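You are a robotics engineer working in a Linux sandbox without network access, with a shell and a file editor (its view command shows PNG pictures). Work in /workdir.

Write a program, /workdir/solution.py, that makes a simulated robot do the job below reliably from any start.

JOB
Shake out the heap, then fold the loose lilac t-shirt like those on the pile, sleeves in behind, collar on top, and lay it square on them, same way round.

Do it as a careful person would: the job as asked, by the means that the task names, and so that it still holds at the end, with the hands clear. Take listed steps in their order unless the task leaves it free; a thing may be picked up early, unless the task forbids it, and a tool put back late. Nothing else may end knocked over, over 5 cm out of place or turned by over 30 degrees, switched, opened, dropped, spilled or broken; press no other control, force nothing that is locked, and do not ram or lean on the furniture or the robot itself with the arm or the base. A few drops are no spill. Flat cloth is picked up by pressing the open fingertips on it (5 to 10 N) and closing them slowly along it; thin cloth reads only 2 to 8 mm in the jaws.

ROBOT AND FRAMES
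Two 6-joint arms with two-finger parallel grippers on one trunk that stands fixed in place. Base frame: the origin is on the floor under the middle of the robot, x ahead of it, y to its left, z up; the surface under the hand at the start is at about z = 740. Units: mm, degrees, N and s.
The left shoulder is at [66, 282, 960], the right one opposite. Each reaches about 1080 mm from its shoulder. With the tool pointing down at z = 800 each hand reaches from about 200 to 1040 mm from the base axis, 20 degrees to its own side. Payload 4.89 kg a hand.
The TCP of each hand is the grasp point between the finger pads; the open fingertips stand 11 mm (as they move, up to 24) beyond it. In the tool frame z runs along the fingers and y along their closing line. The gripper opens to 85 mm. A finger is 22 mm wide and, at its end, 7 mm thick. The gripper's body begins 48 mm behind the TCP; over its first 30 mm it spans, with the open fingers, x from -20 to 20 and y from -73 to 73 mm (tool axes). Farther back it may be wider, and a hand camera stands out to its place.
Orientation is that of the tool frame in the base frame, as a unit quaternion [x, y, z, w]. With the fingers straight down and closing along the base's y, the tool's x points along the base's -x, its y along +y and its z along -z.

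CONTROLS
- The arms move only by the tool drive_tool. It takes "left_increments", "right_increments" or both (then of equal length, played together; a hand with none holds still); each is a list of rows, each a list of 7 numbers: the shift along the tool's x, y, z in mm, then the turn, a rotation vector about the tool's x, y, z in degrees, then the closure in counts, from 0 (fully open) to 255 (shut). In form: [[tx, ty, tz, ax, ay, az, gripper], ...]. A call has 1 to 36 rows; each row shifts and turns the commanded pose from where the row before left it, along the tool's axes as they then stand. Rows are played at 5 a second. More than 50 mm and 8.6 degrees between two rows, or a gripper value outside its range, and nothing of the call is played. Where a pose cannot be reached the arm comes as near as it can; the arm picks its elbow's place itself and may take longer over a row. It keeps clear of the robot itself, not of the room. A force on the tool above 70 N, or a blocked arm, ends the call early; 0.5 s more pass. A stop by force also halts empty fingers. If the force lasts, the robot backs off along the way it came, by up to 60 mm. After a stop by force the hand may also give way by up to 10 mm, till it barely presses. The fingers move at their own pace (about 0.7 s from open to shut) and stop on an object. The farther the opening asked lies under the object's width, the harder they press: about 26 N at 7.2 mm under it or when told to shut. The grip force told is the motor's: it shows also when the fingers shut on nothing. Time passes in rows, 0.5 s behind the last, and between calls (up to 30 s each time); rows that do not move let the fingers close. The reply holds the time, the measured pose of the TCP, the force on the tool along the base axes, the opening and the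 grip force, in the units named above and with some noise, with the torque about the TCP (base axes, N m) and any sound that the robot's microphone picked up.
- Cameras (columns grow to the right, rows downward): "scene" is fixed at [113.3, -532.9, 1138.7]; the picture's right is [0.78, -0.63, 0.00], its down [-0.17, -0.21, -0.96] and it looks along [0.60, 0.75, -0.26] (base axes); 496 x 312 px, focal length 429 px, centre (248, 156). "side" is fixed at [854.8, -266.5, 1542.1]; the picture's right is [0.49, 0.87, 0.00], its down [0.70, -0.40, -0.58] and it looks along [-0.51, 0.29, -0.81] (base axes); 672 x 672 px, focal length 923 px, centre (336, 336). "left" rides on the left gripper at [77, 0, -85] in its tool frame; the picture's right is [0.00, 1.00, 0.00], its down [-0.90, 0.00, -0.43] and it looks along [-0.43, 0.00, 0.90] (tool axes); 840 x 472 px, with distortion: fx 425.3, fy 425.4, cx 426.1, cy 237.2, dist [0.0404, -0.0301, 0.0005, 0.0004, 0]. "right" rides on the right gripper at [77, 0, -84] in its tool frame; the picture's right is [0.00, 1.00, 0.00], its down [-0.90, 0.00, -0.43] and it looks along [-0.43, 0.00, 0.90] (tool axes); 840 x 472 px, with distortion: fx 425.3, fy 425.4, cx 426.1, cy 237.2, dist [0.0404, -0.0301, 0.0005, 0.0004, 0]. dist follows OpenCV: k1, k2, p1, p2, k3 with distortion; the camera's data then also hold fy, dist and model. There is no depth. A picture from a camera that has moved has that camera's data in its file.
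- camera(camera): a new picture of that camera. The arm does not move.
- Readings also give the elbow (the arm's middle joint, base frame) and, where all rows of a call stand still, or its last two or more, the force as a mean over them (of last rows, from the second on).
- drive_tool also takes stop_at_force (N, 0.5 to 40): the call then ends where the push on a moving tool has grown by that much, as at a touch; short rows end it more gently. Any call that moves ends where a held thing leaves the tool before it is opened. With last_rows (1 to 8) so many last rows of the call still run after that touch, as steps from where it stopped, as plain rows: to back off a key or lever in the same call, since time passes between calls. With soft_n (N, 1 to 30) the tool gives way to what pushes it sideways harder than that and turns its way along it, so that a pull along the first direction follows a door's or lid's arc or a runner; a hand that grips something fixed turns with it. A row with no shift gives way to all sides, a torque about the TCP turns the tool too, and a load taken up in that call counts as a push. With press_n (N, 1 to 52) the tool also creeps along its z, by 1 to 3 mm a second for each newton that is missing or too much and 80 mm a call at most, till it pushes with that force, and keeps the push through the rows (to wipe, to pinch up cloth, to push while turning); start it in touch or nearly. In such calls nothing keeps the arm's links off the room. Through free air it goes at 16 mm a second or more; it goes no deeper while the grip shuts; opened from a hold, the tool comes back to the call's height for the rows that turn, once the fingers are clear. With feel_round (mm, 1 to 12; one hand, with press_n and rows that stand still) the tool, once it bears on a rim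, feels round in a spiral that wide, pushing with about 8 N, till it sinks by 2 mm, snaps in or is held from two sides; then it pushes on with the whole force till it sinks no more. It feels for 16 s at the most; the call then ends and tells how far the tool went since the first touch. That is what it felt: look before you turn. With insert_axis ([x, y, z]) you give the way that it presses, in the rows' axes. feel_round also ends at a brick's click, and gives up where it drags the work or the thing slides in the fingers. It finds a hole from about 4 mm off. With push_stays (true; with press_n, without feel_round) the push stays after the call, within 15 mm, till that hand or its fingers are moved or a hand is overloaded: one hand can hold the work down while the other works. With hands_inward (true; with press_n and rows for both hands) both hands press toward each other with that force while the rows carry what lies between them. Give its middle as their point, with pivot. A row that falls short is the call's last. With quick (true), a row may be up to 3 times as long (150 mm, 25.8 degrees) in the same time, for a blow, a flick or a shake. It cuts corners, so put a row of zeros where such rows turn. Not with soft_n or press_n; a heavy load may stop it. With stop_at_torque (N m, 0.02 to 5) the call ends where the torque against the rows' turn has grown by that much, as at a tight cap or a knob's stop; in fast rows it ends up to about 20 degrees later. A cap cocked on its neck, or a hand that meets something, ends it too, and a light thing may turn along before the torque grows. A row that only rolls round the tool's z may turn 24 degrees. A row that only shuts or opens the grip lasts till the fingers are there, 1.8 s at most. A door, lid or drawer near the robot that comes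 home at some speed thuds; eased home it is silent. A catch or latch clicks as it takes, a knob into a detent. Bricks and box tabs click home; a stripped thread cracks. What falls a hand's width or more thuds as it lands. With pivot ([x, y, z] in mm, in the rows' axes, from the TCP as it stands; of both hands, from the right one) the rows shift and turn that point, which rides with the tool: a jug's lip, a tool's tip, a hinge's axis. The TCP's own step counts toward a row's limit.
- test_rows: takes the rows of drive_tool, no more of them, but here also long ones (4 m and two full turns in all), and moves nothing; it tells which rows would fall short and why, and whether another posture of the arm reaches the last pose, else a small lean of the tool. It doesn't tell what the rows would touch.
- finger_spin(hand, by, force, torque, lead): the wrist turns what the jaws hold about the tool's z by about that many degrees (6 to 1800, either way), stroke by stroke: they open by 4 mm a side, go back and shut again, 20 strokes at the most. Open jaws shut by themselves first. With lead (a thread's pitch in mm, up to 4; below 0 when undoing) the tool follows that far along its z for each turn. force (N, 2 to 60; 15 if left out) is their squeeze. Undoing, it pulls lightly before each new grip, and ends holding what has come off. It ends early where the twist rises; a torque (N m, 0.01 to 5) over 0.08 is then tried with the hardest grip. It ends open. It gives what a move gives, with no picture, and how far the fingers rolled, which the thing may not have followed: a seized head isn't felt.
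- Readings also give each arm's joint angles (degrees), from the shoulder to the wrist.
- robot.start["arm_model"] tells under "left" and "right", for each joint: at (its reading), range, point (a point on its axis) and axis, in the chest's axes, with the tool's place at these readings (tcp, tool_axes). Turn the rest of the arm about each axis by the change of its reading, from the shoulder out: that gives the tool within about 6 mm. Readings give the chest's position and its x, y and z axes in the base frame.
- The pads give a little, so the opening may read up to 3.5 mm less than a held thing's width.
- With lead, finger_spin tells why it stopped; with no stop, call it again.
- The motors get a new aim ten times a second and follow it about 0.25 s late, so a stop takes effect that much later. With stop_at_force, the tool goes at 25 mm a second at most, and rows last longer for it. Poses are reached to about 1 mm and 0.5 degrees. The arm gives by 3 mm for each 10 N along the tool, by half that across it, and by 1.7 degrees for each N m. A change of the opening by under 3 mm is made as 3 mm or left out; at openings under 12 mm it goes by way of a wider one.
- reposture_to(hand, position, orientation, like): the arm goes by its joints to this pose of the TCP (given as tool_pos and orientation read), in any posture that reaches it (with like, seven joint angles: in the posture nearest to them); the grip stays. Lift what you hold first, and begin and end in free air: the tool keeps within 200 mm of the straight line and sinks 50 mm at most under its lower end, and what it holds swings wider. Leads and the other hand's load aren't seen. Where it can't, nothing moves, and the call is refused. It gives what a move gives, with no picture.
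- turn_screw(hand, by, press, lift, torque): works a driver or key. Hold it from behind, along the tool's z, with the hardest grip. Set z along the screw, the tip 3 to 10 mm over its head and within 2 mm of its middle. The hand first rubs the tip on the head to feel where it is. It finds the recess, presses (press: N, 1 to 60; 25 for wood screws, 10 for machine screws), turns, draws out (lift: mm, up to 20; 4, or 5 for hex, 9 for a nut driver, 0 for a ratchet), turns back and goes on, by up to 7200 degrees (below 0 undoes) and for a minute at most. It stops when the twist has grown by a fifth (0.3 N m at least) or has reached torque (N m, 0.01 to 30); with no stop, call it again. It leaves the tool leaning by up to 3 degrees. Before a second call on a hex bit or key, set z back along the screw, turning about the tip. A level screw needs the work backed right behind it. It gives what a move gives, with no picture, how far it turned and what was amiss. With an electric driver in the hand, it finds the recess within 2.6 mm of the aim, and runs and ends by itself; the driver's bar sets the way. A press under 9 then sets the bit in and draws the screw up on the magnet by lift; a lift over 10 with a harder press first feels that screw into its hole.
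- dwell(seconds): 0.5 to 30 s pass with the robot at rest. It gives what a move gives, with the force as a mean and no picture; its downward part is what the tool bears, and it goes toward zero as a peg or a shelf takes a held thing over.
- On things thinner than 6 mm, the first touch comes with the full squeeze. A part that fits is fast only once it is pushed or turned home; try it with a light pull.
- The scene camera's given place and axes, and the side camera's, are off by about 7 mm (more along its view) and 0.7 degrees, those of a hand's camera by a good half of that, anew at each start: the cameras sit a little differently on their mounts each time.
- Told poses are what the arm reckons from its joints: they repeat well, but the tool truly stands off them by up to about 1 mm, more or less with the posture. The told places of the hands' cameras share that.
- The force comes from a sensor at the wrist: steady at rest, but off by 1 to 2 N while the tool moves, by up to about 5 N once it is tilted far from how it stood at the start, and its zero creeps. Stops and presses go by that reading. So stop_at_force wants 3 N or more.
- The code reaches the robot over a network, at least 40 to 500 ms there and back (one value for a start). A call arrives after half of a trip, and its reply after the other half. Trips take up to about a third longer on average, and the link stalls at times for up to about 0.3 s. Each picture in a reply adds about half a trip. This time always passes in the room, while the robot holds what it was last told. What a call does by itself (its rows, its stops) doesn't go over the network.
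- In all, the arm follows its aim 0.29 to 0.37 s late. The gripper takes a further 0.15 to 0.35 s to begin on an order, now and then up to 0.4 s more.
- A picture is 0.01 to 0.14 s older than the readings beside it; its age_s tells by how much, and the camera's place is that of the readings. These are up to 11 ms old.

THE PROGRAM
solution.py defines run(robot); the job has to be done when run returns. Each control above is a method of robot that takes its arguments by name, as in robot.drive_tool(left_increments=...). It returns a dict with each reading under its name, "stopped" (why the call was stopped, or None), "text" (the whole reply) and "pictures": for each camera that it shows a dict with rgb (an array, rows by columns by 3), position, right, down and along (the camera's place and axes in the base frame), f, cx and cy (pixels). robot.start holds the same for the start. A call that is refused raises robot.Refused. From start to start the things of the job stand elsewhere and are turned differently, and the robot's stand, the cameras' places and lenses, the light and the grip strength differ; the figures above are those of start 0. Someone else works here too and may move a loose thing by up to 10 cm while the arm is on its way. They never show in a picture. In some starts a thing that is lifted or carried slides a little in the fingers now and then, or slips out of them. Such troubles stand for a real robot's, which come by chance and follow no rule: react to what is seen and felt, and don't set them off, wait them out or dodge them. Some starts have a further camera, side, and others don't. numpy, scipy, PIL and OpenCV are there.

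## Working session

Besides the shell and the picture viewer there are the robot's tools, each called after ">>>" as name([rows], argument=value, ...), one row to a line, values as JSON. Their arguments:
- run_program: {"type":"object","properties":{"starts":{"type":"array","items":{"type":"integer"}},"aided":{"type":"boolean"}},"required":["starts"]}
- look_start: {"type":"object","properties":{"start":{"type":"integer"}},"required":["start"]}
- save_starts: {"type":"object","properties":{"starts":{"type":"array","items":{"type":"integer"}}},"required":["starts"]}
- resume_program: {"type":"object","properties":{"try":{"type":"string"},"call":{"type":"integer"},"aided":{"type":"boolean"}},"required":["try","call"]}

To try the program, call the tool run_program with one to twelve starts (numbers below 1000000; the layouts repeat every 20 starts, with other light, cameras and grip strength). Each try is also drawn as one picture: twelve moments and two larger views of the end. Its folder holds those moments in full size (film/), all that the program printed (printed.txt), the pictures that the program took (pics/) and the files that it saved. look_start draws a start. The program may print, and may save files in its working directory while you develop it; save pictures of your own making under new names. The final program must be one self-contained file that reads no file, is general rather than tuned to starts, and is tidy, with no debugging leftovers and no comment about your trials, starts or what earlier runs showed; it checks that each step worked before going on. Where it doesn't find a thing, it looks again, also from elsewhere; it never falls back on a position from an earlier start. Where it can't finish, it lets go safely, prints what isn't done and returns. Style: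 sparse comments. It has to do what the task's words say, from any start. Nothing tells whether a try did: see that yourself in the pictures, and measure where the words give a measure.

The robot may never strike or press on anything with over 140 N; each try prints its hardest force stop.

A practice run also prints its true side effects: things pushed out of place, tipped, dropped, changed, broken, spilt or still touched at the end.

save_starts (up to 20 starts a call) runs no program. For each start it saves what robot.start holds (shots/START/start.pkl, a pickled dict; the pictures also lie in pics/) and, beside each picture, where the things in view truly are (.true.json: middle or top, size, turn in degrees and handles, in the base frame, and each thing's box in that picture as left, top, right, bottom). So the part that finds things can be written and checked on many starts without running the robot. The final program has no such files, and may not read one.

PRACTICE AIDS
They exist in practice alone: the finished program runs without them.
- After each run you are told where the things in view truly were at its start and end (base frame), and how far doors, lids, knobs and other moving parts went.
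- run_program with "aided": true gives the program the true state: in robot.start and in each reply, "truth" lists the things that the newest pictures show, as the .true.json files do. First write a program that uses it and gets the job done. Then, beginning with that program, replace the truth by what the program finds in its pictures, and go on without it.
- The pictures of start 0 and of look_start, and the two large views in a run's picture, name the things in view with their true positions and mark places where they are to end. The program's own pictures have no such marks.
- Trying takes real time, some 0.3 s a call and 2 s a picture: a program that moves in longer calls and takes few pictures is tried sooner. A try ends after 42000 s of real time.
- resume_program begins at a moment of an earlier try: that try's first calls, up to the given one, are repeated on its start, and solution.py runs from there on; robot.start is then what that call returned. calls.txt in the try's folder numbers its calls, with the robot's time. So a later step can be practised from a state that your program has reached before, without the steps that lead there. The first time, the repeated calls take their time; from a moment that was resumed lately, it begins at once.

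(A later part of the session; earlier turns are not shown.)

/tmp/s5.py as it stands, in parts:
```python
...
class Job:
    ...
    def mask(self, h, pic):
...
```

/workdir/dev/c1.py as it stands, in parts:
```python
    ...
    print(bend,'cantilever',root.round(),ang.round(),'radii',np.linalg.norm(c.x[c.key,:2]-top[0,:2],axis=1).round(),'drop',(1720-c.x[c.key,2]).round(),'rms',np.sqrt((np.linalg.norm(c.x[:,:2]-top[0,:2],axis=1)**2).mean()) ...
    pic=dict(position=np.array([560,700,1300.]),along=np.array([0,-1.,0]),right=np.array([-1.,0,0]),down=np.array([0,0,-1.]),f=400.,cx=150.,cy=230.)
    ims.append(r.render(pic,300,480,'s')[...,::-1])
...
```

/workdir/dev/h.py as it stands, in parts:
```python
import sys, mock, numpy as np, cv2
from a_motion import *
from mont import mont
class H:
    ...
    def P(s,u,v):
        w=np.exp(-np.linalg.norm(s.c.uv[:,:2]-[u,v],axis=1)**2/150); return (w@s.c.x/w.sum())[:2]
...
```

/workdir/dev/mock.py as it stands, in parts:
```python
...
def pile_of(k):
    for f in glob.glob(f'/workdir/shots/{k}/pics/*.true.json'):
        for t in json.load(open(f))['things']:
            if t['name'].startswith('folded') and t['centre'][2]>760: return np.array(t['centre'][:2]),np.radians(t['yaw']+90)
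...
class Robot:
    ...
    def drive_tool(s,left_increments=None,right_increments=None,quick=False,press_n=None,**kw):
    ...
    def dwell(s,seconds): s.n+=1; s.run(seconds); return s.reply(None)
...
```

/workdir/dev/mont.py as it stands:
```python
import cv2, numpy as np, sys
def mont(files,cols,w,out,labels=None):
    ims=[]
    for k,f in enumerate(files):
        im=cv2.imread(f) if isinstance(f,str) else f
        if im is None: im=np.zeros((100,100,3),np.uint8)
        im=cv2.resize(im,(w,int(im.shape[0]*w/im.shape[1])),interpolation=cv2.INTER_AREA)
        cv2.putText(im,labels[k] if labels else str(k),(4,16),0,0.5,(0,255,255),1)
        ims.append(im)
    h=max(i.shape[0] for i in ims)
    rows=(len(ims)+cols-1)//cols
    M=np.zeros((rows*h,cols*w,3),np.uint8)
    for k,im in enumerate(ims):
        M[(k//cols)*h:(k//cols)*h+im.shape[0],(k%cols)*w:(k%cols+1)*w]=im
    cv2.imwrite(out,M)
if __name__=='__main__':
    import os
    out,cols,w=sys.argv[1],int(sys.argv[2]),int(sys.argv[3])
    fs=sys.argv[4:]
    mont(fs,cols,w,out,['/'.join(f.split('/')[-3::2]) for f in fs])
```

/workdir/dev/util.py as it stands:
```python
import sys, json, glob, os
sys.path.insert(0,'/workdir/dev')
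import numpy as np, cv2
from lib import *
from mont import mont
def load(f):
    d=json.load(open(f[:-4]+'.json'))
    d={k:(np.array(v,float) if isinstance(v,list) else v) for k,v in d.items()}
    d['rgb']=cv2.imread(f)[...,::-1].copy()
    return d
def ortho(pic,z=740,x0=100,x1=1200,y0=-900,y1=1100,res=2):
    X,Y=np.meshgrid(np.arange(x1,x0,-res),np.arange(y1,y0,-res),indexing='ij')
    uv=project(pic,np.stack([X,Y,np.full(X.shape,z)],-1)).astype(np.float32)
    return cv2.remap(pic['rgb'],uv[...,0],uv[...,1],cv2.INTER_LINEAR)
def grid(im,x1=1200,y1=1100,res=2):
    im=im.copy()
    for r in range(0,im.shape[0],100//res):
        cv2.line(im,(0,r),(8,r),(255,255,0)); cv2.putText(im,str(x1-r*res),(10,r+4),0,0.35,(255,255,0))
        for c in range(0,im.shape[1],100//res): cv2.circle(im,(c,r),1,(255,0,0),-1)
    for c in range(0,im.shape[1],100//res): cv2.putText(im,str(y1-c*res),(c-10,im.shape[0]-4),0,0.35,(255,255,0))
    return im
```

View /workdir/dev/m.png

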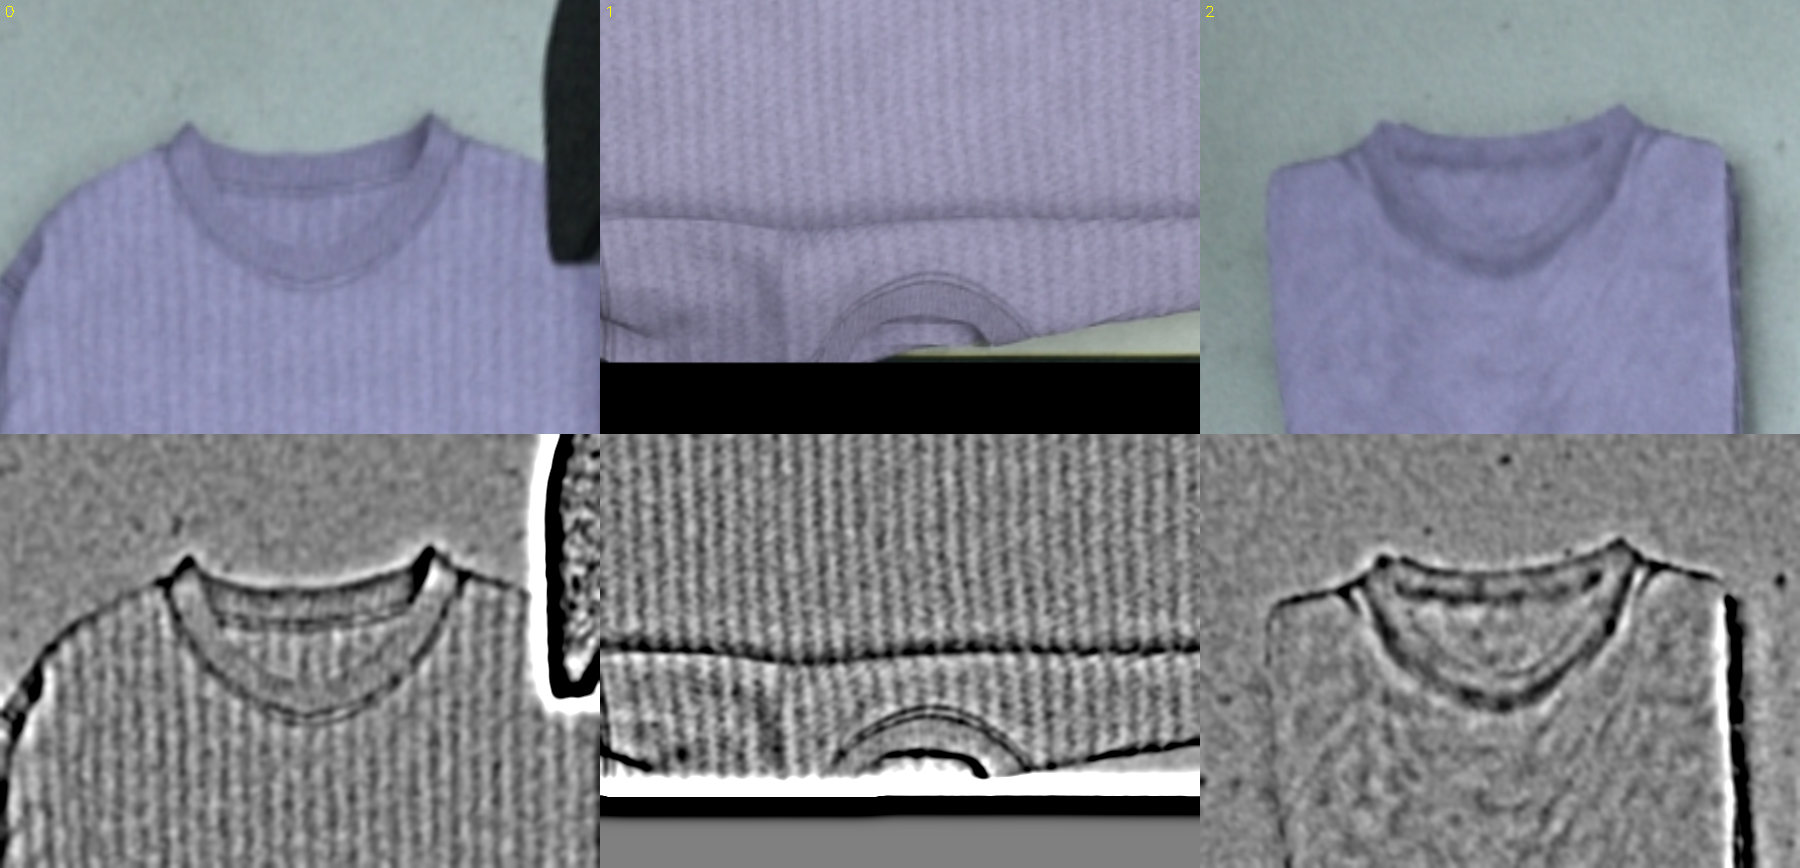

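```bash
cd /workdir/dev; cp a_motion.py old_motion.py; sed -i 's/from a_motion/from old_motion/' h.py f1.py
cat > a_motion.py <<'E'
"""Shakes out a heaped t-shirt, folds it like those on the pile and lays it on them."""
from collections import namedtuple

import cv2
import numpy as np
from scipy.spatial.transform import Rotation as Rot

HANDS = ("left", "right")
SIDE = {"left": 1, "right": -1}
TABLE = 740.0
DOWN = Rot.from_quat([0, 1, 0, 0])
FINGERTIP = np.array([0, 0, 24.0])
SHUT, AJAR, WIDE = 0.0, 46.0, 85.0


class Setback(Exception):
    """A step did not work; the shirt has to be taken up afresh."""


def norm(v):
    return np.linalg.norm(v, axis=-1)


def unit(v):
    return np.asarray(v, float) / max(norm(v), 1e-9)


def heading(v):
    return np.degrees(np.arctan2(v[1], v[0]))


def toward(angle):
    return np.array([np.cos(np.radians(angle)), np.sin(np.radians(angle))])


def left_of(v):
    return np.array([-v[1], v[0]])


def wrap(angle, period=360):
    return (angle + period / 2) % period - period / 2


def at(xy, height):
    return np.array([xy[0], xy[1], TABLE + height])


class Frame:
    """Flat coordinates (ahead, to the left) about an origin."""

    def __init__(self, origin, angle):
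        self.origin, self.angle = np.array(origin, float), angle
        self.axes = np.array([toward(angle), toward(angle + 90)])

    def local(self, points):
        return (np.asarray(points)[..., :2] - self.origin) @ self.axes.T

    def point(self, ahead, left=0.0):
        return self.origin + np.array([ahead, left]) @ self.axes

    def pair(self, ahead, width, height):
        """Both hands side by side, their cameras facing each other."""
        return {h: dict(pos=at(self.point(ahead, SIDE[h] * width / 2), height), yaw=self.angle - 90 * SIDE[h])
                for h in HANDS}


def frame_between(left, right):
    return Frame((left[:2] + right[:2]) / 2, wrap(heading(left - right) - 90))


def arm_base(hand):
    return np.array([60.0, 420.0 * SIDE[hand]])


def arm_plane(hand, p):
    """Heading of the arm's vertical plane, and the distance of p along it."""
    d = p[:2] - arm_base(hand)
    r = max(norm(d), 140)
    return heading(d) + SIDE[hand] * np.degrees(np.arcsin(127 / r)), np.sqrt(r * r - 127 ** 2)


TILTS = np.arange(-40.0, 96.0, 0.5)


def best_tilt(hand, p):
    """The least lean of the tool in the arm's plane that leaves the arm some reach to spare.

    Returns the lean and what is then left of the reach (below 0: out of reach)."""
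    s, c = np.sin(np.radians(TILTS)), np.cos(np.radians(TILTS))
    out, up = arm_plane(hand, p)[1] - 266 * s, p[2] - 960 + 266 * c
    outer = 814 - np.hypot(out - 100 * c, up - 100 * s)
    inner = out - np.interp(up, [200, 400], [252, 130])
    cost = np.abs(TILTS) + 0.05 * np.maximum(40 - outer, 0) ** 2 + 0.2 * np.maximum(16 - inner, 0) ** 2
    cost += 4 * np.maximum(TILTS - np.interp(p[2] - TABLE, [0, 60, 300], [35, 55, 95]), 0)
    i = np.argmin(cost)
    return TILTS[i], min(outer[i], inner[i] + 10)


def leaning(hand, p, yaw):
    """Fingers down and turned by yaw, then leant along the arm as far as it takes to reach p."""
    plane = arm_plane(hand, p)[0]
    yaw = plane + np.clip(wrap(yaw - plane), -160, 160)
    axis = np.append(toward(plane - 90), 0)
    return Rot.from_rotvec(best_tilt(hand, p)[0] * axis, degrees=True) * Rot.from_euler("z", yaw, degrees=True) * DOWN


def within_reach(hand, p):
    """p, drawn toward the arm's base if it lies too far out."""
    p = np.array(p, float)
    while best_tilt(hand, p)[1] < 3 and arm_plane(hand, p)[1] > 500:
        p[:2] -= 4 * unit(p[:2] - arm_base(hand))
    return p


def arms_apart(left, right):
    """How far the two arms pass each other, seen from above, with the hands at these points."""
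    t = np.linspace(0.3, 1, 15)[:, None]
    a, b = (arm_base(h) + t * (p[:2] - arm_base(h)) for h, p in zip(HANDS, (left, right)))
    return norm(a[:, None] - b).min()


class Arms:
    """Moves the fingertips of both hands through waypoints given in the base frame."""

    def __init__(self, robot):
        self.robot = robot
        self.now = robot.start
        self.opening = {h: WIDE for h in HANDS}
        self.yaw = {h: heading(self.rot(h).apply([0, 1, 0])) - 90 for h in HANDS}

    def rot(self, hand):
        return Rot.from_quat(self.now[hand + "_orientation"])

    def pos(self, hand):
        return self.now[hand + "_tool_pos"] + self.rot(hand).apply(FINGERTIP)

    def force(self, hand):
        return np.array(self.now[hand + "_contact_force"], float)

    def holds(self, hand):
        return self.opening[hand] == SHUT and self.now[hand + "_finger_gap"] > 0.7

    def drive(self, rows, **options):
        """Plays the rows; returns why they were cut short, if they were."""
        for h, r in rows.items():
            self.opening[h] = WIDE * (1 - r[-1][6] / 255)
        try:
            self.now = self.robot.drive_tool(**{h + "_increments": r for h, r in rows.items()}, **options)
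        except self.robot.Refused as refusal:
            self.now = self.robot.dwell(seconds=0.5)
            return str(refusal)
        return self.now["stopped"]

    def still(self, hands, openings, **options):
        rows = [[0, 0, 0, 0, 0, 0, round(255 * (1 - o / WIDE))] for o in openings]
        return self.drive({h: rows for h in hands}, **options)

    def go(self, *legs, step=90.0):
        """Each leg maps a hand to a position or to a dict with pos, yaw and opening.

        A leg may also give its own step (mm per row) or a least number of rows."""
        hands = [h for h in HANDS if any(h in leg for leg in legs)]
        state = {h: (self.pos(h), self.rot(h), self.opening[h]) for h in hands}
        rows = {h: [] for h in hands}
        for leg in legs:
            goal = dict(state)
            for h in set(hands) & set(leg):
                want = leg[h] if isinstance(leg[h], dict) else {"pos": leg[h]}
                self.yaw[h] = want.get("yaw", self.yaw[h])
                pos = within_reach(h, want["pos"])
                rot = state[h][1] if leg.get("stiff") else leaning(h, pos, self.yaw[h])
                goal[h] = (pos, rot, want.get("opening", state[h][2]))
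            spin = {h: (state[h][1].inv() * goal[h][1]).as_rotvec(degrees=True) for h in hands}
            n = max(leg.get("rows", 1), *(norm(spin[h]) / 18 for h in hands),
                    *(norm(goal[h][0] - state[h][0]) / leg.get("step", step) for h in hands))
            n = int(np.ceil(n - 1e-3))
            for h in hands:
                (p, r, _), (q, _, opening) = state[h], goal[h]
                turn = Rot.from_rotvec(spin[h] / n, degrees=True)
                for _ in range(n):
                    shift = r.inv().apply((q - p) / n) + FINGERTIP - turn.apply(FINGERTIP)
                    rows[h].append([*map(float, shift), *map(float, spin[h] / n), round(255 * (1 - opening / WIDE))])
                    r = r * turn
            state = goal
        for i in range(0, len(rows[hands[0]]), 36):
            part = {h: rows[h][i:i + 36] for h in hands}
            quick = any(norm(r[:3]) > 49.9 or norm(r[3:6]) > 8.5 for h in hands for r in part[h])
            stopped = self.drive(part, quick=quick)
            if stopped:
                return stopped
        return None


E
cat > b_vision.py <<'E'
RES = 2.0
CORNER = np.array([100.0, -900.0])
GRID = np.stack(np.meshgrid(np.arange(CORNER[0], 1250, RES), np.arange(CORNER[1], 900, RES), indexing="ij"), -1)
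LILAC = np.array([0.10, 0.24])  # log(R/G) and log(B/G) of the cloth, less those of the table
RIB_PERIOD = 12.9

Table = namedtuple("Table", "near far right")
Pile = namedtuple("Pile", "frame length width")
Corner = namedtuple("Corner", "tip inward angle kind hem_way score")


def project(pic, points):
    d = points - pic["position"]
    z = np.maximum(d @ pic["along"], 1e-3)
    x, y = np.clip(d @ pic["right"] / z, -9, 9), np.clip(d @ pic["down"] / z, -9, 9)
    k1, k2, p1, p2, k3 = pic.get("dist", np.zeros(5))
    r2 = np.minimum(x * x + y * y, 1.7)
    s = 1 + r2 * (k1 + r2 * (k2 + r2 * k3))
    x, y = x * s + 2 * p1 * x * y + p2 * (r2 + 2 * x * x), y * s + p1 * (r2 + 2 * y * y) + 2 * p2 * x * y
    return np.stack([pic["f"] * x + pic["cx"], pic.get("fy", pic["f"]) * y + pic["cy"]], -1)


def blur(image, mm):
    return cv2.GaussianBlur(image.astype(np.float32), (0, 0), mm / RES)


def disc(mm):
    n = 2 * int(round(mm / RES)) + 1
    return cv2.getStructuringElement(cv2.MORPH_ELLIPSE, (n, n))


def grown(mask, mm):
    return (cv2.dilate if mm > 0 else cv2.erode)(mask.astype(np.uint8), disc(abs(mm))) > 0


def sample(image, points):
    ij = ((np.asarray(points) - CORNER) / RES).astype(np.float32)
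    flat = ij.reshape(-1, ij.shape[-2], 2)
    return cv2.remap(image.astype(np.float32), flat[..., 1], flat[..., 0], cv2.INTER_LINEAR).reshape(ij.shape[:-1])


def patches(mask, least=4000):
    """The connected parts of a mask that cover so many square mm, the largest first."""
    n, labels, stats, _ = cv2.connectedComponentsWithStats(mask.astype(np.uint8))
    order = 1 + np.argsort(-stats[1:, cv2.CC_STAT_AREA])
    return [labels == i for i in order if stats[i, cv2.CC_STAT_AREA] * RES ** 2 >= least]


class View:
    """A hand camera's picture, mapped onto a level plane above the table."""

    def __init__(self, pic, height, white=None):
        uv = project(pic, np.dstack([GRID, np.full(GRID.shape[:2], TABLE + height)])).astype(np.float32)
        pixels_per_cell = RES * pic["f"] / (pic["position"][2] - TABLE)
        rgb = cv2.GaussianBlur(pic["rgb"].astype(np.float32), (0, 0), max(0.3, 0.4 * pixels_per_cell))
        log = np.log(cv2.remap(rgb, uv[..., 0], uv[..., 1], cv2.INTER_LINEAR) + 4)
        self.shade = log.mean(-1)
        tint = blur(log[..., [0, 2]] - log[..., [1]], 2)
        middle = (np.abs(GRID - [680, 100]) < [260, 520]).all(-1) & (self.shade > 3)
        level = np.percentile(self.shade[middle], 80) if middle.any() else 5.0
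        self.white = np.median(tint[middle & (self.shade > level - 0.1)], 0) if white is None else white
        tint -= self.white
        self.seen = ~grown(self.shade < level - 1.3, 4)
        lilac = (tint @ LILAC > 0.5 * LILAC @ LILAC) & (tint[..., 0] > -0.02) & (self.shade > level - 1.7)
        self.lilac = grown(grown(lilac, -3), 3)
        self.bare = (norm(tint) < 0.12) & (self.shade > level - 0.6)
        inner = grown(self.lilac, -4).astype(np.float32)
        self.detail = inner * (blur(self.shade, 1.2) - blur(self.shade * inner, 7) / (blur(inner, 7) + 1e-6))

    def ribs(self, centre, radius=30):
        """Heading of the knit's ribs, which run from hem to collar, and their contrast."""
        near = (norm(GRID - centre) < radius) & (self.detail != 0)
        if near.sum() < 60:
            return 0.0, 0.0
        angles = np.arange(0, 180, 4)
        phase = GRID[near] @ toward(angles + 90) * 2 * np.pi / RIB_PERIOD
        wave = 2 * np.abs(np.clip(self.detail[near], -0.04, 0.04) @ np.exp(1j * phase)) / near.sum()
        return angles[wave.argmax()], wave.max()


def find_table(view):
    top = view.bare | view.lilac
    band = (GRID[0, :, 1] > -380) & (GRID[0, :, 1] < 100)
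    rows = GRID[top[:, band].mean(1) > 0.4, 0, 0]
    if len(rows) < 200:
        return None
    band = (GRID[:, 0, 0] > rows[0] + 100) & (GRID[:, 0, 0] < rows[0] + 400)
    columns = GRID[0, top[band].mean(0) > 0.6, 1]
    return Table(rows[0], rows[-1], columns[0])


def extents(points, step=6.0):
    """For strips across the first coordinate: its value and the least and greatest second coordinate."""
    index = ((points[:, 0] - points[:, 0].min()) // step).astype(int)
    low, high = np.full(index.max() + 1, np.inf), np.full(index.max() + 1, -np.inf)
    np.minimum.at(low, index, points[:, 1])
    np.maximum.at(high, index, points[:, 1])
    kept = np.isfinite(low)
    return (points[:, 0].min() + step * (np.nonzero(kept)[0] + 0.5)), low[kept] - RES / 2, high[kept] + RES / 2


def line_through(x, y):
    """Slope and offset of a line that a few stray points do not bend."""
    i, j = np.triu_indices(len(x), max(1, len(x) // 3))
    slope = np.median((y[j] - y[i]) / (x[j] - x[i]))
    return slope, np.median(y - slope * x)


def centre_line(points, frame, start, end):
    """The frame, moved onto the middle of the cloth's two side edges between start and end."""
    for _ in range(2):
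        ahead, low, high = extents(frame.local(points))
        part = (ahead > start) & (ahead < end)
        if part.sum() < 8:
            raise Setback("the shirt is not where it was laid")
        slope, offset = line_through(ahead[part], (low + high)[part] / 2)
        frame = Frame(frame.point(0, offset), frame.angle + np.degrees(np.arctan(slope)))
    return frame


def find_pile(view):
    """The neat oblong among the lilac patches; its frame stands mid-way along its near edge."""
    found = []
    for patch in patches(view.lilac, 60000):
        points = GRID[patch]
        centre, sides, angle = cv2.minAreaRect(points.astype(np.float32))
        frame = Frame(centre, wrap(angle + 90 * (sides[1] > sides[0]), 180))
        if patch.sum() * RES ** 2 < 0.84 * sides[0] * sides[1] or not 1.15 < max(sides) / min(sides) < 1.55:
            continue
        frame = centre_line(points, frame, -0.42 * max(sides), 0.3 * max(sides))
        local = frame.local(points)
        ahead, low, high = extents(local)
        width = np.median(high - low)
        across, near, far = extents(local[:, ::-1])
        start = np.median(near[np.abs(across) < 0.4 * width])
        found.append(Pile(Frame(frame.point(start), frame.angle), np.percentile(far, 95) - start, width))
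    return max(found, key=lambda pile: pile.frame.origin[1], default=None)


def footprint(pile, margin):
    local = pile.frame.local(GRID) - [pile.length / 2, 0]
    return (np.abs(local) < np.array([pile.length, pile.width]) / 2 + margin).all(-1)


def outline(mask):
    """Points every 2 mm round the mask, counter-clockwise."""
    contours = cv2.findContours((blur(mask, 2) > 0.5).astype(np.uint8), cv2.RETR_EXTERNAL, cv2.CHAIN_APPROX_NONE)[0]
    points = CORNER + RES * max(contours, key=len)[:, 0, ::-1]
    if cv2.contourArea(points.astype(np.float32), True) < 0:
        points = points[::-1]
    points = sum(np.roll(points, k, 0) for k in (-2, -1, 0, 1, 2)) / 5
    way = np.concatenate([[0], np.cumsum(norm(np.diff(points, axis=0)))])
    return np.stack([np.interp(np.arange(0, way[-1], 2), way, points[:, k]) for k in (0, 1)], -1)


def stitching(view, tip, edge, inward):
    """How dark a line runs along this edge, a finger's width inside it."""
    across = left_of(edge) * np.sign(left_of(edge) @ inward)
    lines = [tip + np.outer(np.linspace(25, 75, 26), edge) + np.outer(np.linspace(a, a + b, 26), across)
             for a in range(10, 27, 2) for b in (-4, 0, 4)]
    return -np.percentile(sample(view.detail, lines), 65, axis=1).min()


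def find_corners(view, mask):
    """The outline's tips; kind says whether one is a corner of the hem or of a sleeve."""
    points = outline(mask)
    n = len(points)
    before, after = np.roll(points, 20, 0) - points, np.roll(points, -20, 0) - points
    angles = np.degrees(np.arctan2(after[:, 0] * before[:, 1] - after[:, 1] * before[:, 0],
                                   (after * before).sum(1))) % 360
    corners = []
    for i in np.nonzero(angles < 135)[0]:
        if angles[i] > angles[np.arange(i - 18, i + 19) % n].min():
            continue
        edges, bend = [], 0.0
        for sense in (-1, 1):
            run = points[(i + sense * np.arange(6, 34)) % n]
            _, spread, axes = np.linalg.svd(run - run.mean(0))
            edges.append(axes[0] * np.sign(axes[0] @ (run[-1] - run[0])))
            bend = max(bend, spread[1] / np.sqrt(len(run)))
        angle = abs(wrap(heading(edges[0]) - heading(edges[1])))
        inward = unit(unit(before[i]) + unit(after[i]))
        ribs, contrast = view.ribs(points[i] + 55 * inward)
        off = np.array([abs(wrap(heading(e) - ribs, 180)) for e in edges])
        stitch = np.array([stitching(view, points[i], e, inward) for e in edges])
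        kind, hem_way, score = None, None, 0.0
        if abs(angle - 90) < 25 and contrast > 0.007:
            score = 1 - abs(angle - 88) / 50 - bend / 6
            if off.min() < 16 and off.max() > 70:
                kind, hem_way = "hem", edges[off.argmax()]
                score += min(stitch[off.argmax()] / 0.02, 1) - 0.5
            elif off.min() > 20 and off.max() < 68:
                kind = "sleeve"
                score += min(stitch.max() / 0.02, 1) - 0.5
        corners.append(Corner(points[i], inward, angles[i], kind if score > 0.25 else None, hem_way, score))
    return corners


def neckline(view, frame):
    """Contrast of the front's deep collar band at the frame's origin, which is at the collar; it points to the hem."""
    turn = np.radians(np.linspace(-62, 62, 42))
    shade = blur(view.shade, 1.5)
    shifts = np.stack(np.meshgrid(np.arange(-24, 25, 3), np.arange(-30, 31, 4)), -1).reshape(-1, 1, 2)
    best = -np.inf
    for half_width in (70, 80, 90):
        for lean in (-12, 0, 12):
            axes = Frame(frame.origin, frame.angle + lean).axes
            rings = [sample(shade, frame.origin + (shifts + np.stack(
                [10 + (88 + d) * np.cos(turn), (half_width + d) * np.sin(turn)], -1)) @ axes)
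                for d in (-15, -10, -5, 6, 11, 16)]
            step = (np.mean(rings[3:], 0) - np.mean(rings[:3], 0)).reshape(-1, 7, 6).mean(-1)
            best = max(best, np.sort(step, axis=1)[:, 1].max())
    return best


E
cat > t2.py <<'E'
import glob, json, numpy as np, cv2, time
exec(open('a_motion.py').read()+open('b_vision.py').read())
import util, mock
from mont import mont
def draw(v,cs=(),mask=None):
    im=np.clip(np.exp(v.shade)*1.1,0,255).astype(np.uint8)[...,None].repeat(3,-1); im[v.lilac,1]=im[v.lilac,1]*0.85
    im=np.ascontiguousarray(im[::-1,::-1]); px=lambda p:(int(899-(p[1]+900)/2),int(574-(p[0]-100)/2))
    for c in cs:
        col={'hem':(0,0,255),'sleeve':(255,0,0),None:(0,120,0)}[c.kind]
        cv2.circle(im,px(c.tip),4,col,-1); cv2.putText(im,'%d %.1f'%(c.angle,c.score),px(c.tip+[10,0]),0,0.45,col)
        if c.kind=='hem': cv2.line(im,px(c.tip),px(c.tip+80*c.hem_way),col,2)
    return im[60:540,180:780]
if __name__=='__main__':
  for d in sorted(glob.glob('../runs/004_start*')):
    k=int(d.split('start')[1]); c,a=mock.pile_of(k)
    for f in sorted(glob.glob(d+'/pics/00[2-9]_*t.png'))[:2]:
        p=util.load(f); v=View(p,39); P=find_pile(v)
        print(k,f[-13:],p['position'].round(),'table',find_table(View(p,0)),'' if P is None else (P.frame.local(c).round(1),round(P.frame.angle-np.degrees(a),1),round(P.length),round(P.width)))
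  ims=[]
  for s in (15,4):
    for f in sorted(glob.glob(f'../runs/005_start{s}/pics/*t.png'),key=lambda f:f[-9:-4]=='right')[-3:]+sorted(glob.glob(f'../runs/005_start{s}/pics/*left.png'))[-3:-2]:
        t=time.time(); v=View(util.load(f),4); m=patches(v.lilac&(GRID[...,0]>(292 if s==15 else 242))&(GRID[...,1]<350))[0]; ims.append(draw(v,find_corners(v,m))); print(time.time()-t)
  mont(ims,4,480,'m.png')
  v=View(util.load('../runs/005_start15/pics/087_left.png'),4); t=time.time()
  print('front',neckline(v,Frame([908,-35],180)),'plain',neckline(v,Frame([500,-35],180)),neckline(v,Frame([700,-35],180)),time.time()-t)
E
python3 t2.py
```

```text
1 /002_left.png [ 467.  381. 1402.] table Table(near=np.float64(256.0), far=np.float64(980.0), right=np.float64(-264.0)) (array([175.6,  -0.4]), np.float64(-1.1), 351, 276)
1 003_right.png [ 466. -200. 1402.] table Table(near=np.float64(250.0), far=np.float64(984.0), right=np.float64(-468.0)) (array([186.3,  50.1]), np.float64(-0.0), 343, 223)
10 /002_left.png [ 467.  379. 1403.] table Table(near=np.float64(256.0), far=np.float64(1000.0), right=np.float64(-266.0)) (array([174.4,   4.6]), np.float64(-0.2), 350, 274)
10 003_right.png [ 467. -200. 1402.] table Table(near=np.float64(246.0), far=np.float64(984.0), right=np.float64(-464.0)) 
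12 /002_left.png [ 467.  381. 1402.] table Table(near=np.float64(296.0), far=np.float64(934.0), right=np.float64(-276.0)) (array([183.,  -3.]), np.float64(-1.0), 348, 274)
12 003_right.png [ 467. -201. 1402.] table Table(near=np.float64(296.0), far=np.float64(1002.0), right=np.float64(-420.0)) 
13 /002_left.png [ 468.  380. 1403.] table Table(near=np.float64(258.0), far=np.float64(946.0), right=np.float64(-268.0)) (array([1.756e+02, 1.000e-01]), np.float64(0.6), 348, 270)
13 003_right.png [ 468. -200. 1402.] table Table(near=np.float64(248.0), far=np.float64(996.0), right=np.float64(-474.0)) 
16 /002_left.png [ 467.  380. 1403.] table Table(near=np.float64(398.0), far=np.float64(992.0), right=np.float64(-294.0)) (array([183.2,   2. ]), np.float64(-0.6), 348, 273)
16 003_right.png [ 468. -200. 1402.] table Table(near=np.float64(408.0), far=np.float64(1004.0), right=np.float64(-412.0)) 
17 /002_left.png [ 466.  380. 1402.] table Table(near=np.float64(292.0), far=np.float64(1006.0), right=np.float64(-274.0)) (array([185.7,  -0.5]), np.float64(-0.6), 355, 276)
17 003_right.png [ 467. -201. 1401.] table Table(near=np.float64(300.0), far=np.float64(1002.0), right=np.float64(-462.0)) 
18 /002_left.png [ 469.  380. 1402.] table Table(near=np.float64(302.0), far=np.float64(954.0), right=np.float64(-276.0)) (array([179.8,  -0.2]), np.float64(-0.2), 344, 271)
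18 003_right.png [ 468. -200. 1401.] table Table(near=np.float64(304.0), far=np.float64(1006.0), right=np.float64(-422.0)) 
2 /002_left.png [ 467.  381. 1402.] table Table(near=np.float64(292.0), far=np.float64(970.0), right=np.float64(-272.0)) (array([182.3,  -4.4]), np.float64(-1.7), 348, 274)
2 003_right.png [ 467. -200. 1402.] table Table(near=np.float64(292.0), far=np.float64(1006.0), right=np.float64(-426.0)) 
3 /002_left.png [ 466.  380. 1402.] table Table(near=np.float64(250.0), far=np.float64(990.0), right=np.float64(-264.0)) (array([177.7,   8.6]), np.float64(0.5), 354, 274)
3 003_right.png [ 466. -200. 1401.] table Table(near=np.float64(254.0), far=np.float64(1000.0), right=np.float64(-468.0)) 
5 /002_left.png [ 466.  380. 1402.] table Table(near=np.float64(248.0), far=np.float64(918.0), right=np.float64(-264.0)) (array([183.2,   3. ]), np.float64(-1.1), 351, 273)
5 003_right.png [ 466. -200. 1402.] table Table(near=np.float64(252.0), far=np.float64(998.0), right=np.float64(-470.0)) 
7 /002_left.png [ 467.  380. 1403.] table Table(near=np.float64(298.0), far=np.float64(956.0), right=np.float64(-278.0)) (array([179.9,   0.5]), np.float64(0.4), 347, 270)
7 003_right.png [ 468. -200. 1402.] table Table(near=np.float64(300.0), far=np.float64(1004.0), right=np.float64(-418.0)) 
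9 /002_left.png [ 468.  379. 1402.] table Table(near=np.float64(254.0), far=np.float64(994.0), right=np.float64(-266.0)) (array([182.,  -4.]), np.float64(-0.8), 352, 276)
9 003_right.png [ 468. -199. 1402.] table Table(near=np.float64(250.0), far=np.float64(990.0), right=np.float64(-470.0)) 
0.17279601097106934
0.20772290229797363
0.18178820610046387
0.1708378791809082
0.16715741157531738Traceback (most recent call last):
  File "/workdir/dev/t2.py", line 22, in <module>
    t=time.time(); v=View(util.load(f),4); m=patches(v.lilac&(GRID[...,0]>(292 if s==15 else 242))&(GRID[...,1]<350))[0]; ims.append(draw(v,find_corners(v,m))); print(time.time()-t)
                                             ~~~~~~~~~~~~~~~~~~~~~~~~~~~~~~~~~~~~~~~~~~~~~~~~~~~~~~~~~~~~~~~~~~~~~~~~^^^
IndexError: list index out of range
```

View /workdir/dev/m.png

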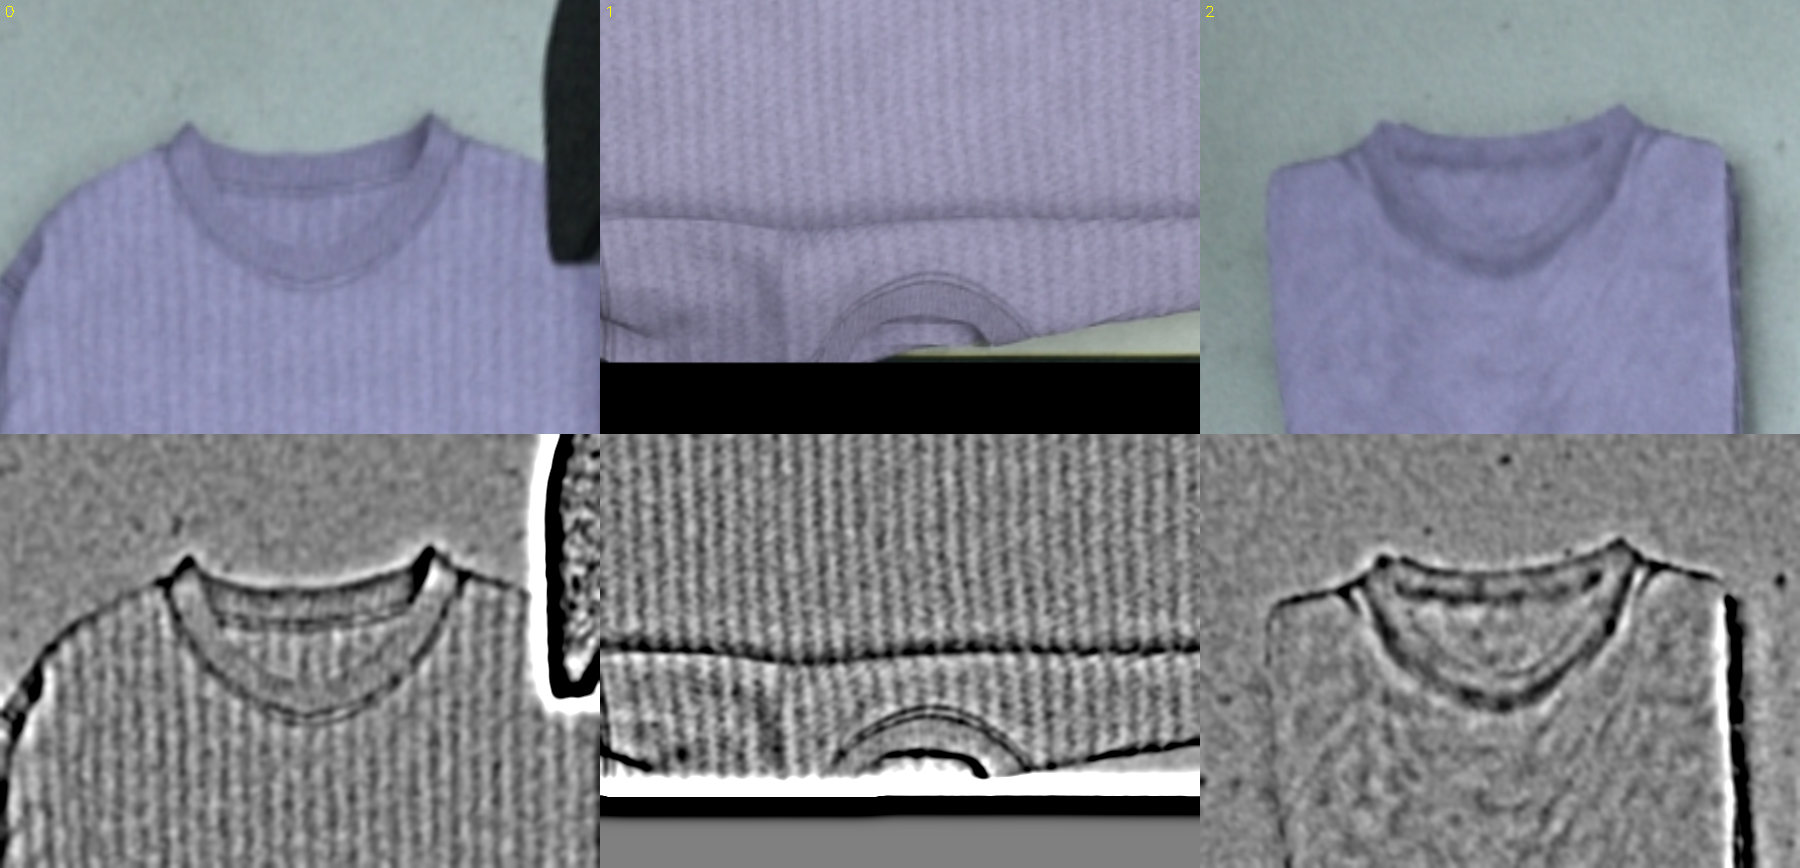

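```bash
cd /workdir/dev; python3 - <<'E'
import json,glob
for k in (0,3,4,16):
    f=sorted(glob.glob(f'/workdir/shots/{k}/pics/*.true.json'))
    seen=set()
    for g in f:
        for t in json.load(open(g))['things']:
            if t['name'].startswith('folded') and tuple(t['centre']) not in seen:
                seen.add(tuple(t['centre'])); print(k,{a:b for a,b in t.items() if a!='box'})
E
cat > t3.py <<'E'
from t2 import *
ims=[]
for k in (1,3,5,13):
    c,a=mock.pile_of(k); p=util.load(f'../runs/004_start{k}/pics/002_left.png'); F=Frame(c,np.degrees(a))
    A,B=np.meshgrid(np.arange(230,-230,-1.),np.arange(200,-200,-1.),indexing='ij'); P=c+np.stack([A,B],-1)@F.axes
    uv=project(p,np.dstack([P,np.full(A.shape,779.)])).astype(np.float32); im=cv2.remap(p['rgb'],uv[...,0],uv[...,1],1)[...,::-1].copy()
    cv2.rectangle(im,(200-143,230-186),(200+143,230+186),(0,255,255),1)
    m=sample(View(p,39).lilac,P)>0.5; cv2.drawContours(im,cv2.findContours(m.astype(np.uint8),0,1)[0],-1,(0,0,255),1); ims.append(im)
mont(ims,4,480,'m.png')
E
python3 t3.py
```

```text
0 {'name': 'folded lilac t-shirt', 'centre': [497.0, 445.0, 769.0], 'size': [286.0, 372.0, 20.0], 'yaw': -93.0, 'tilt': 0, 'foot_top_z': [760.0, 779.0]}
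0 {'name': 'folded lilac t-shirt', 'centre': [513.0, 444.0, 749.0], 'size': [286.0, 372.0, 20.0], 'yaw': -96.0, 'tilt': 0, 'foot_top_z': [736.0, 762.0]}
3 {'name': 'folded lilac t-shirt', 'centre': [579.0, 478.0, 769.0], 'size': [286.0, 372.0, 20.0], 'yaw': -111.0, 'tilt': 0, 'foot_top_z': [760.0, 779.0]}
3 {'name': 'folded lilac t-shirt', 'centre': [592.0, 486.0, 749.0], 'size': [286.0, 372.0, 20.0], 'yaw': -113.0, 'tilt': 0, 'foot_top_z': [736.0, 762.0]}
4 {'name': 'folded lilac t-shirt', 'centre': [520.0, 510.0, 769.0], 'size': [286.0, 372.0, 20.0], 'yaw': -90.0, 'tilt': 0, 'foot_top_z': [760.0, 779.0]}
4 {'name': 'folded lilac t-shirt', 'centre': [537.0, 514.0, 749.0], 'size': [286.0, 372.0, 20.0], 'yaw': -92.0, 'tilt': 0, 'foot_top_z': [736.0, 762.0]}
16 {'name': 'folded lilac t-shirt', 'centre': [711.0, 471.0, 769.0], 'size': [286.0, 372.0, 20.0], 'yaw': -82.0, 'tilt': 0, 'foot_top_z': [760.0, 779.0]}
16 {'name': 'folded lilac t-shirt', 'centre': [725.0, 486.0, 749.0], 'size': [286.0, 372.0, 20.0], 'yaw': -84.0, 'tilt': 0, 'foot_top_z': [736.0, 762.0]}
```

View /workdir/dev/m.png

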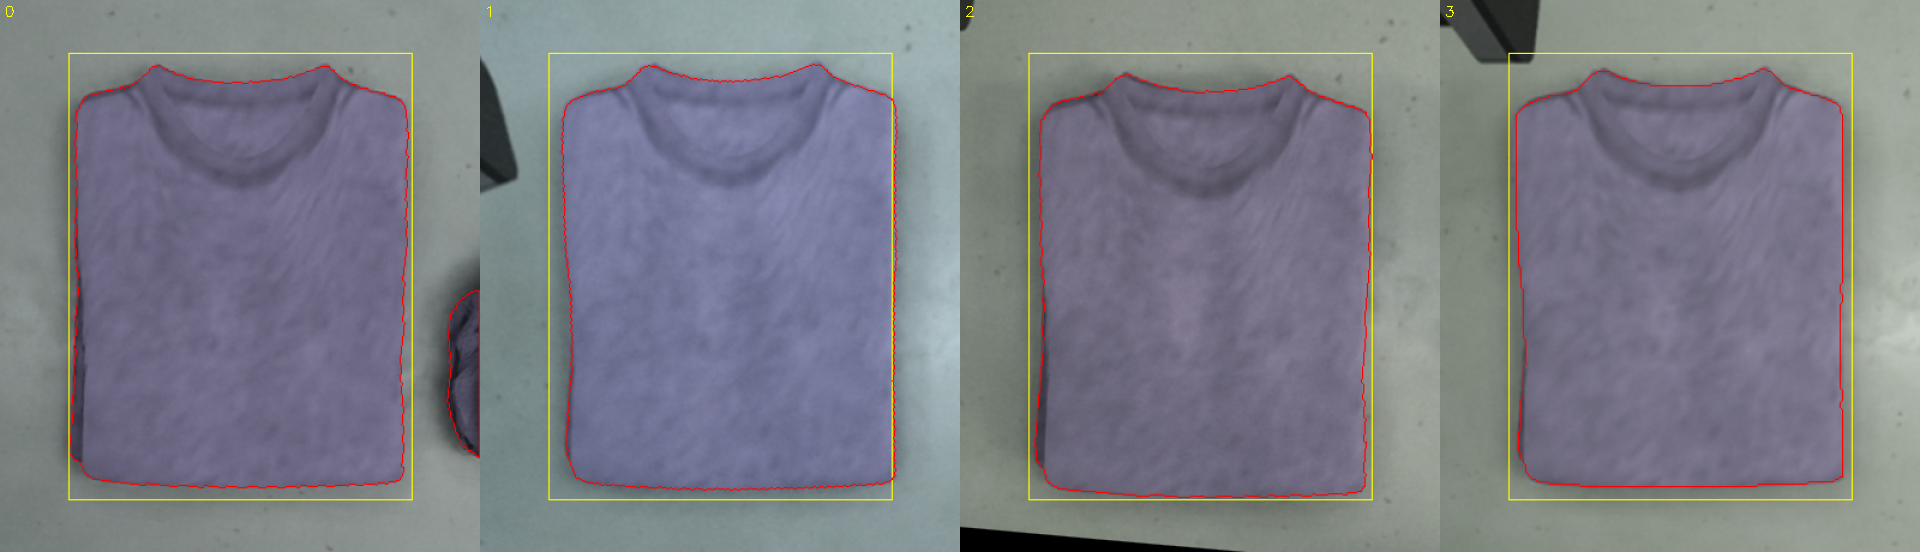

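```bash
cd /workdir/dev
cat > t3.py <<'E'
from t2 import *
ims=[]
for s in (15,4):
    R=sorted(glob.glob(f'../runs/005_start{s}/pics/*right.png')); L=sorted(glob.glob(f'../runs/005_start{s}/pics/*left.png'))
    for f,f0 in [(f,R[1]) for f in R[-3:]]+[(L[-3],L[1])]:
        w=View(util.load(f0),4).white
        t=time.time(); v=View(util.load(f),4,w); m=patches(v.lilac&(GRID[...,0]>(292 if s==15 else 242))&(GRID[...,1]<360))[0]; ims.append(draw(v,find_corners(v,m)))
mont(ims,4,480,'m.png')
w=View(util.load('../runs/005_start15/pics/002_left.png'),4).white
v=View(util.load('../runs/005_start15/pics/087_left.png'),4,w); t=time.time()
print('front',neckline(v,Frame([908,-35],180)),'plain',neckline(v,Frame([500,-35],180)),neckline(v,Frame([700,-35],180)),time.time()-t)
E
python3 t3.py
```

```text
front 0.11225414 plain -0.005455812 0.03943332 0.05614924430847168
```

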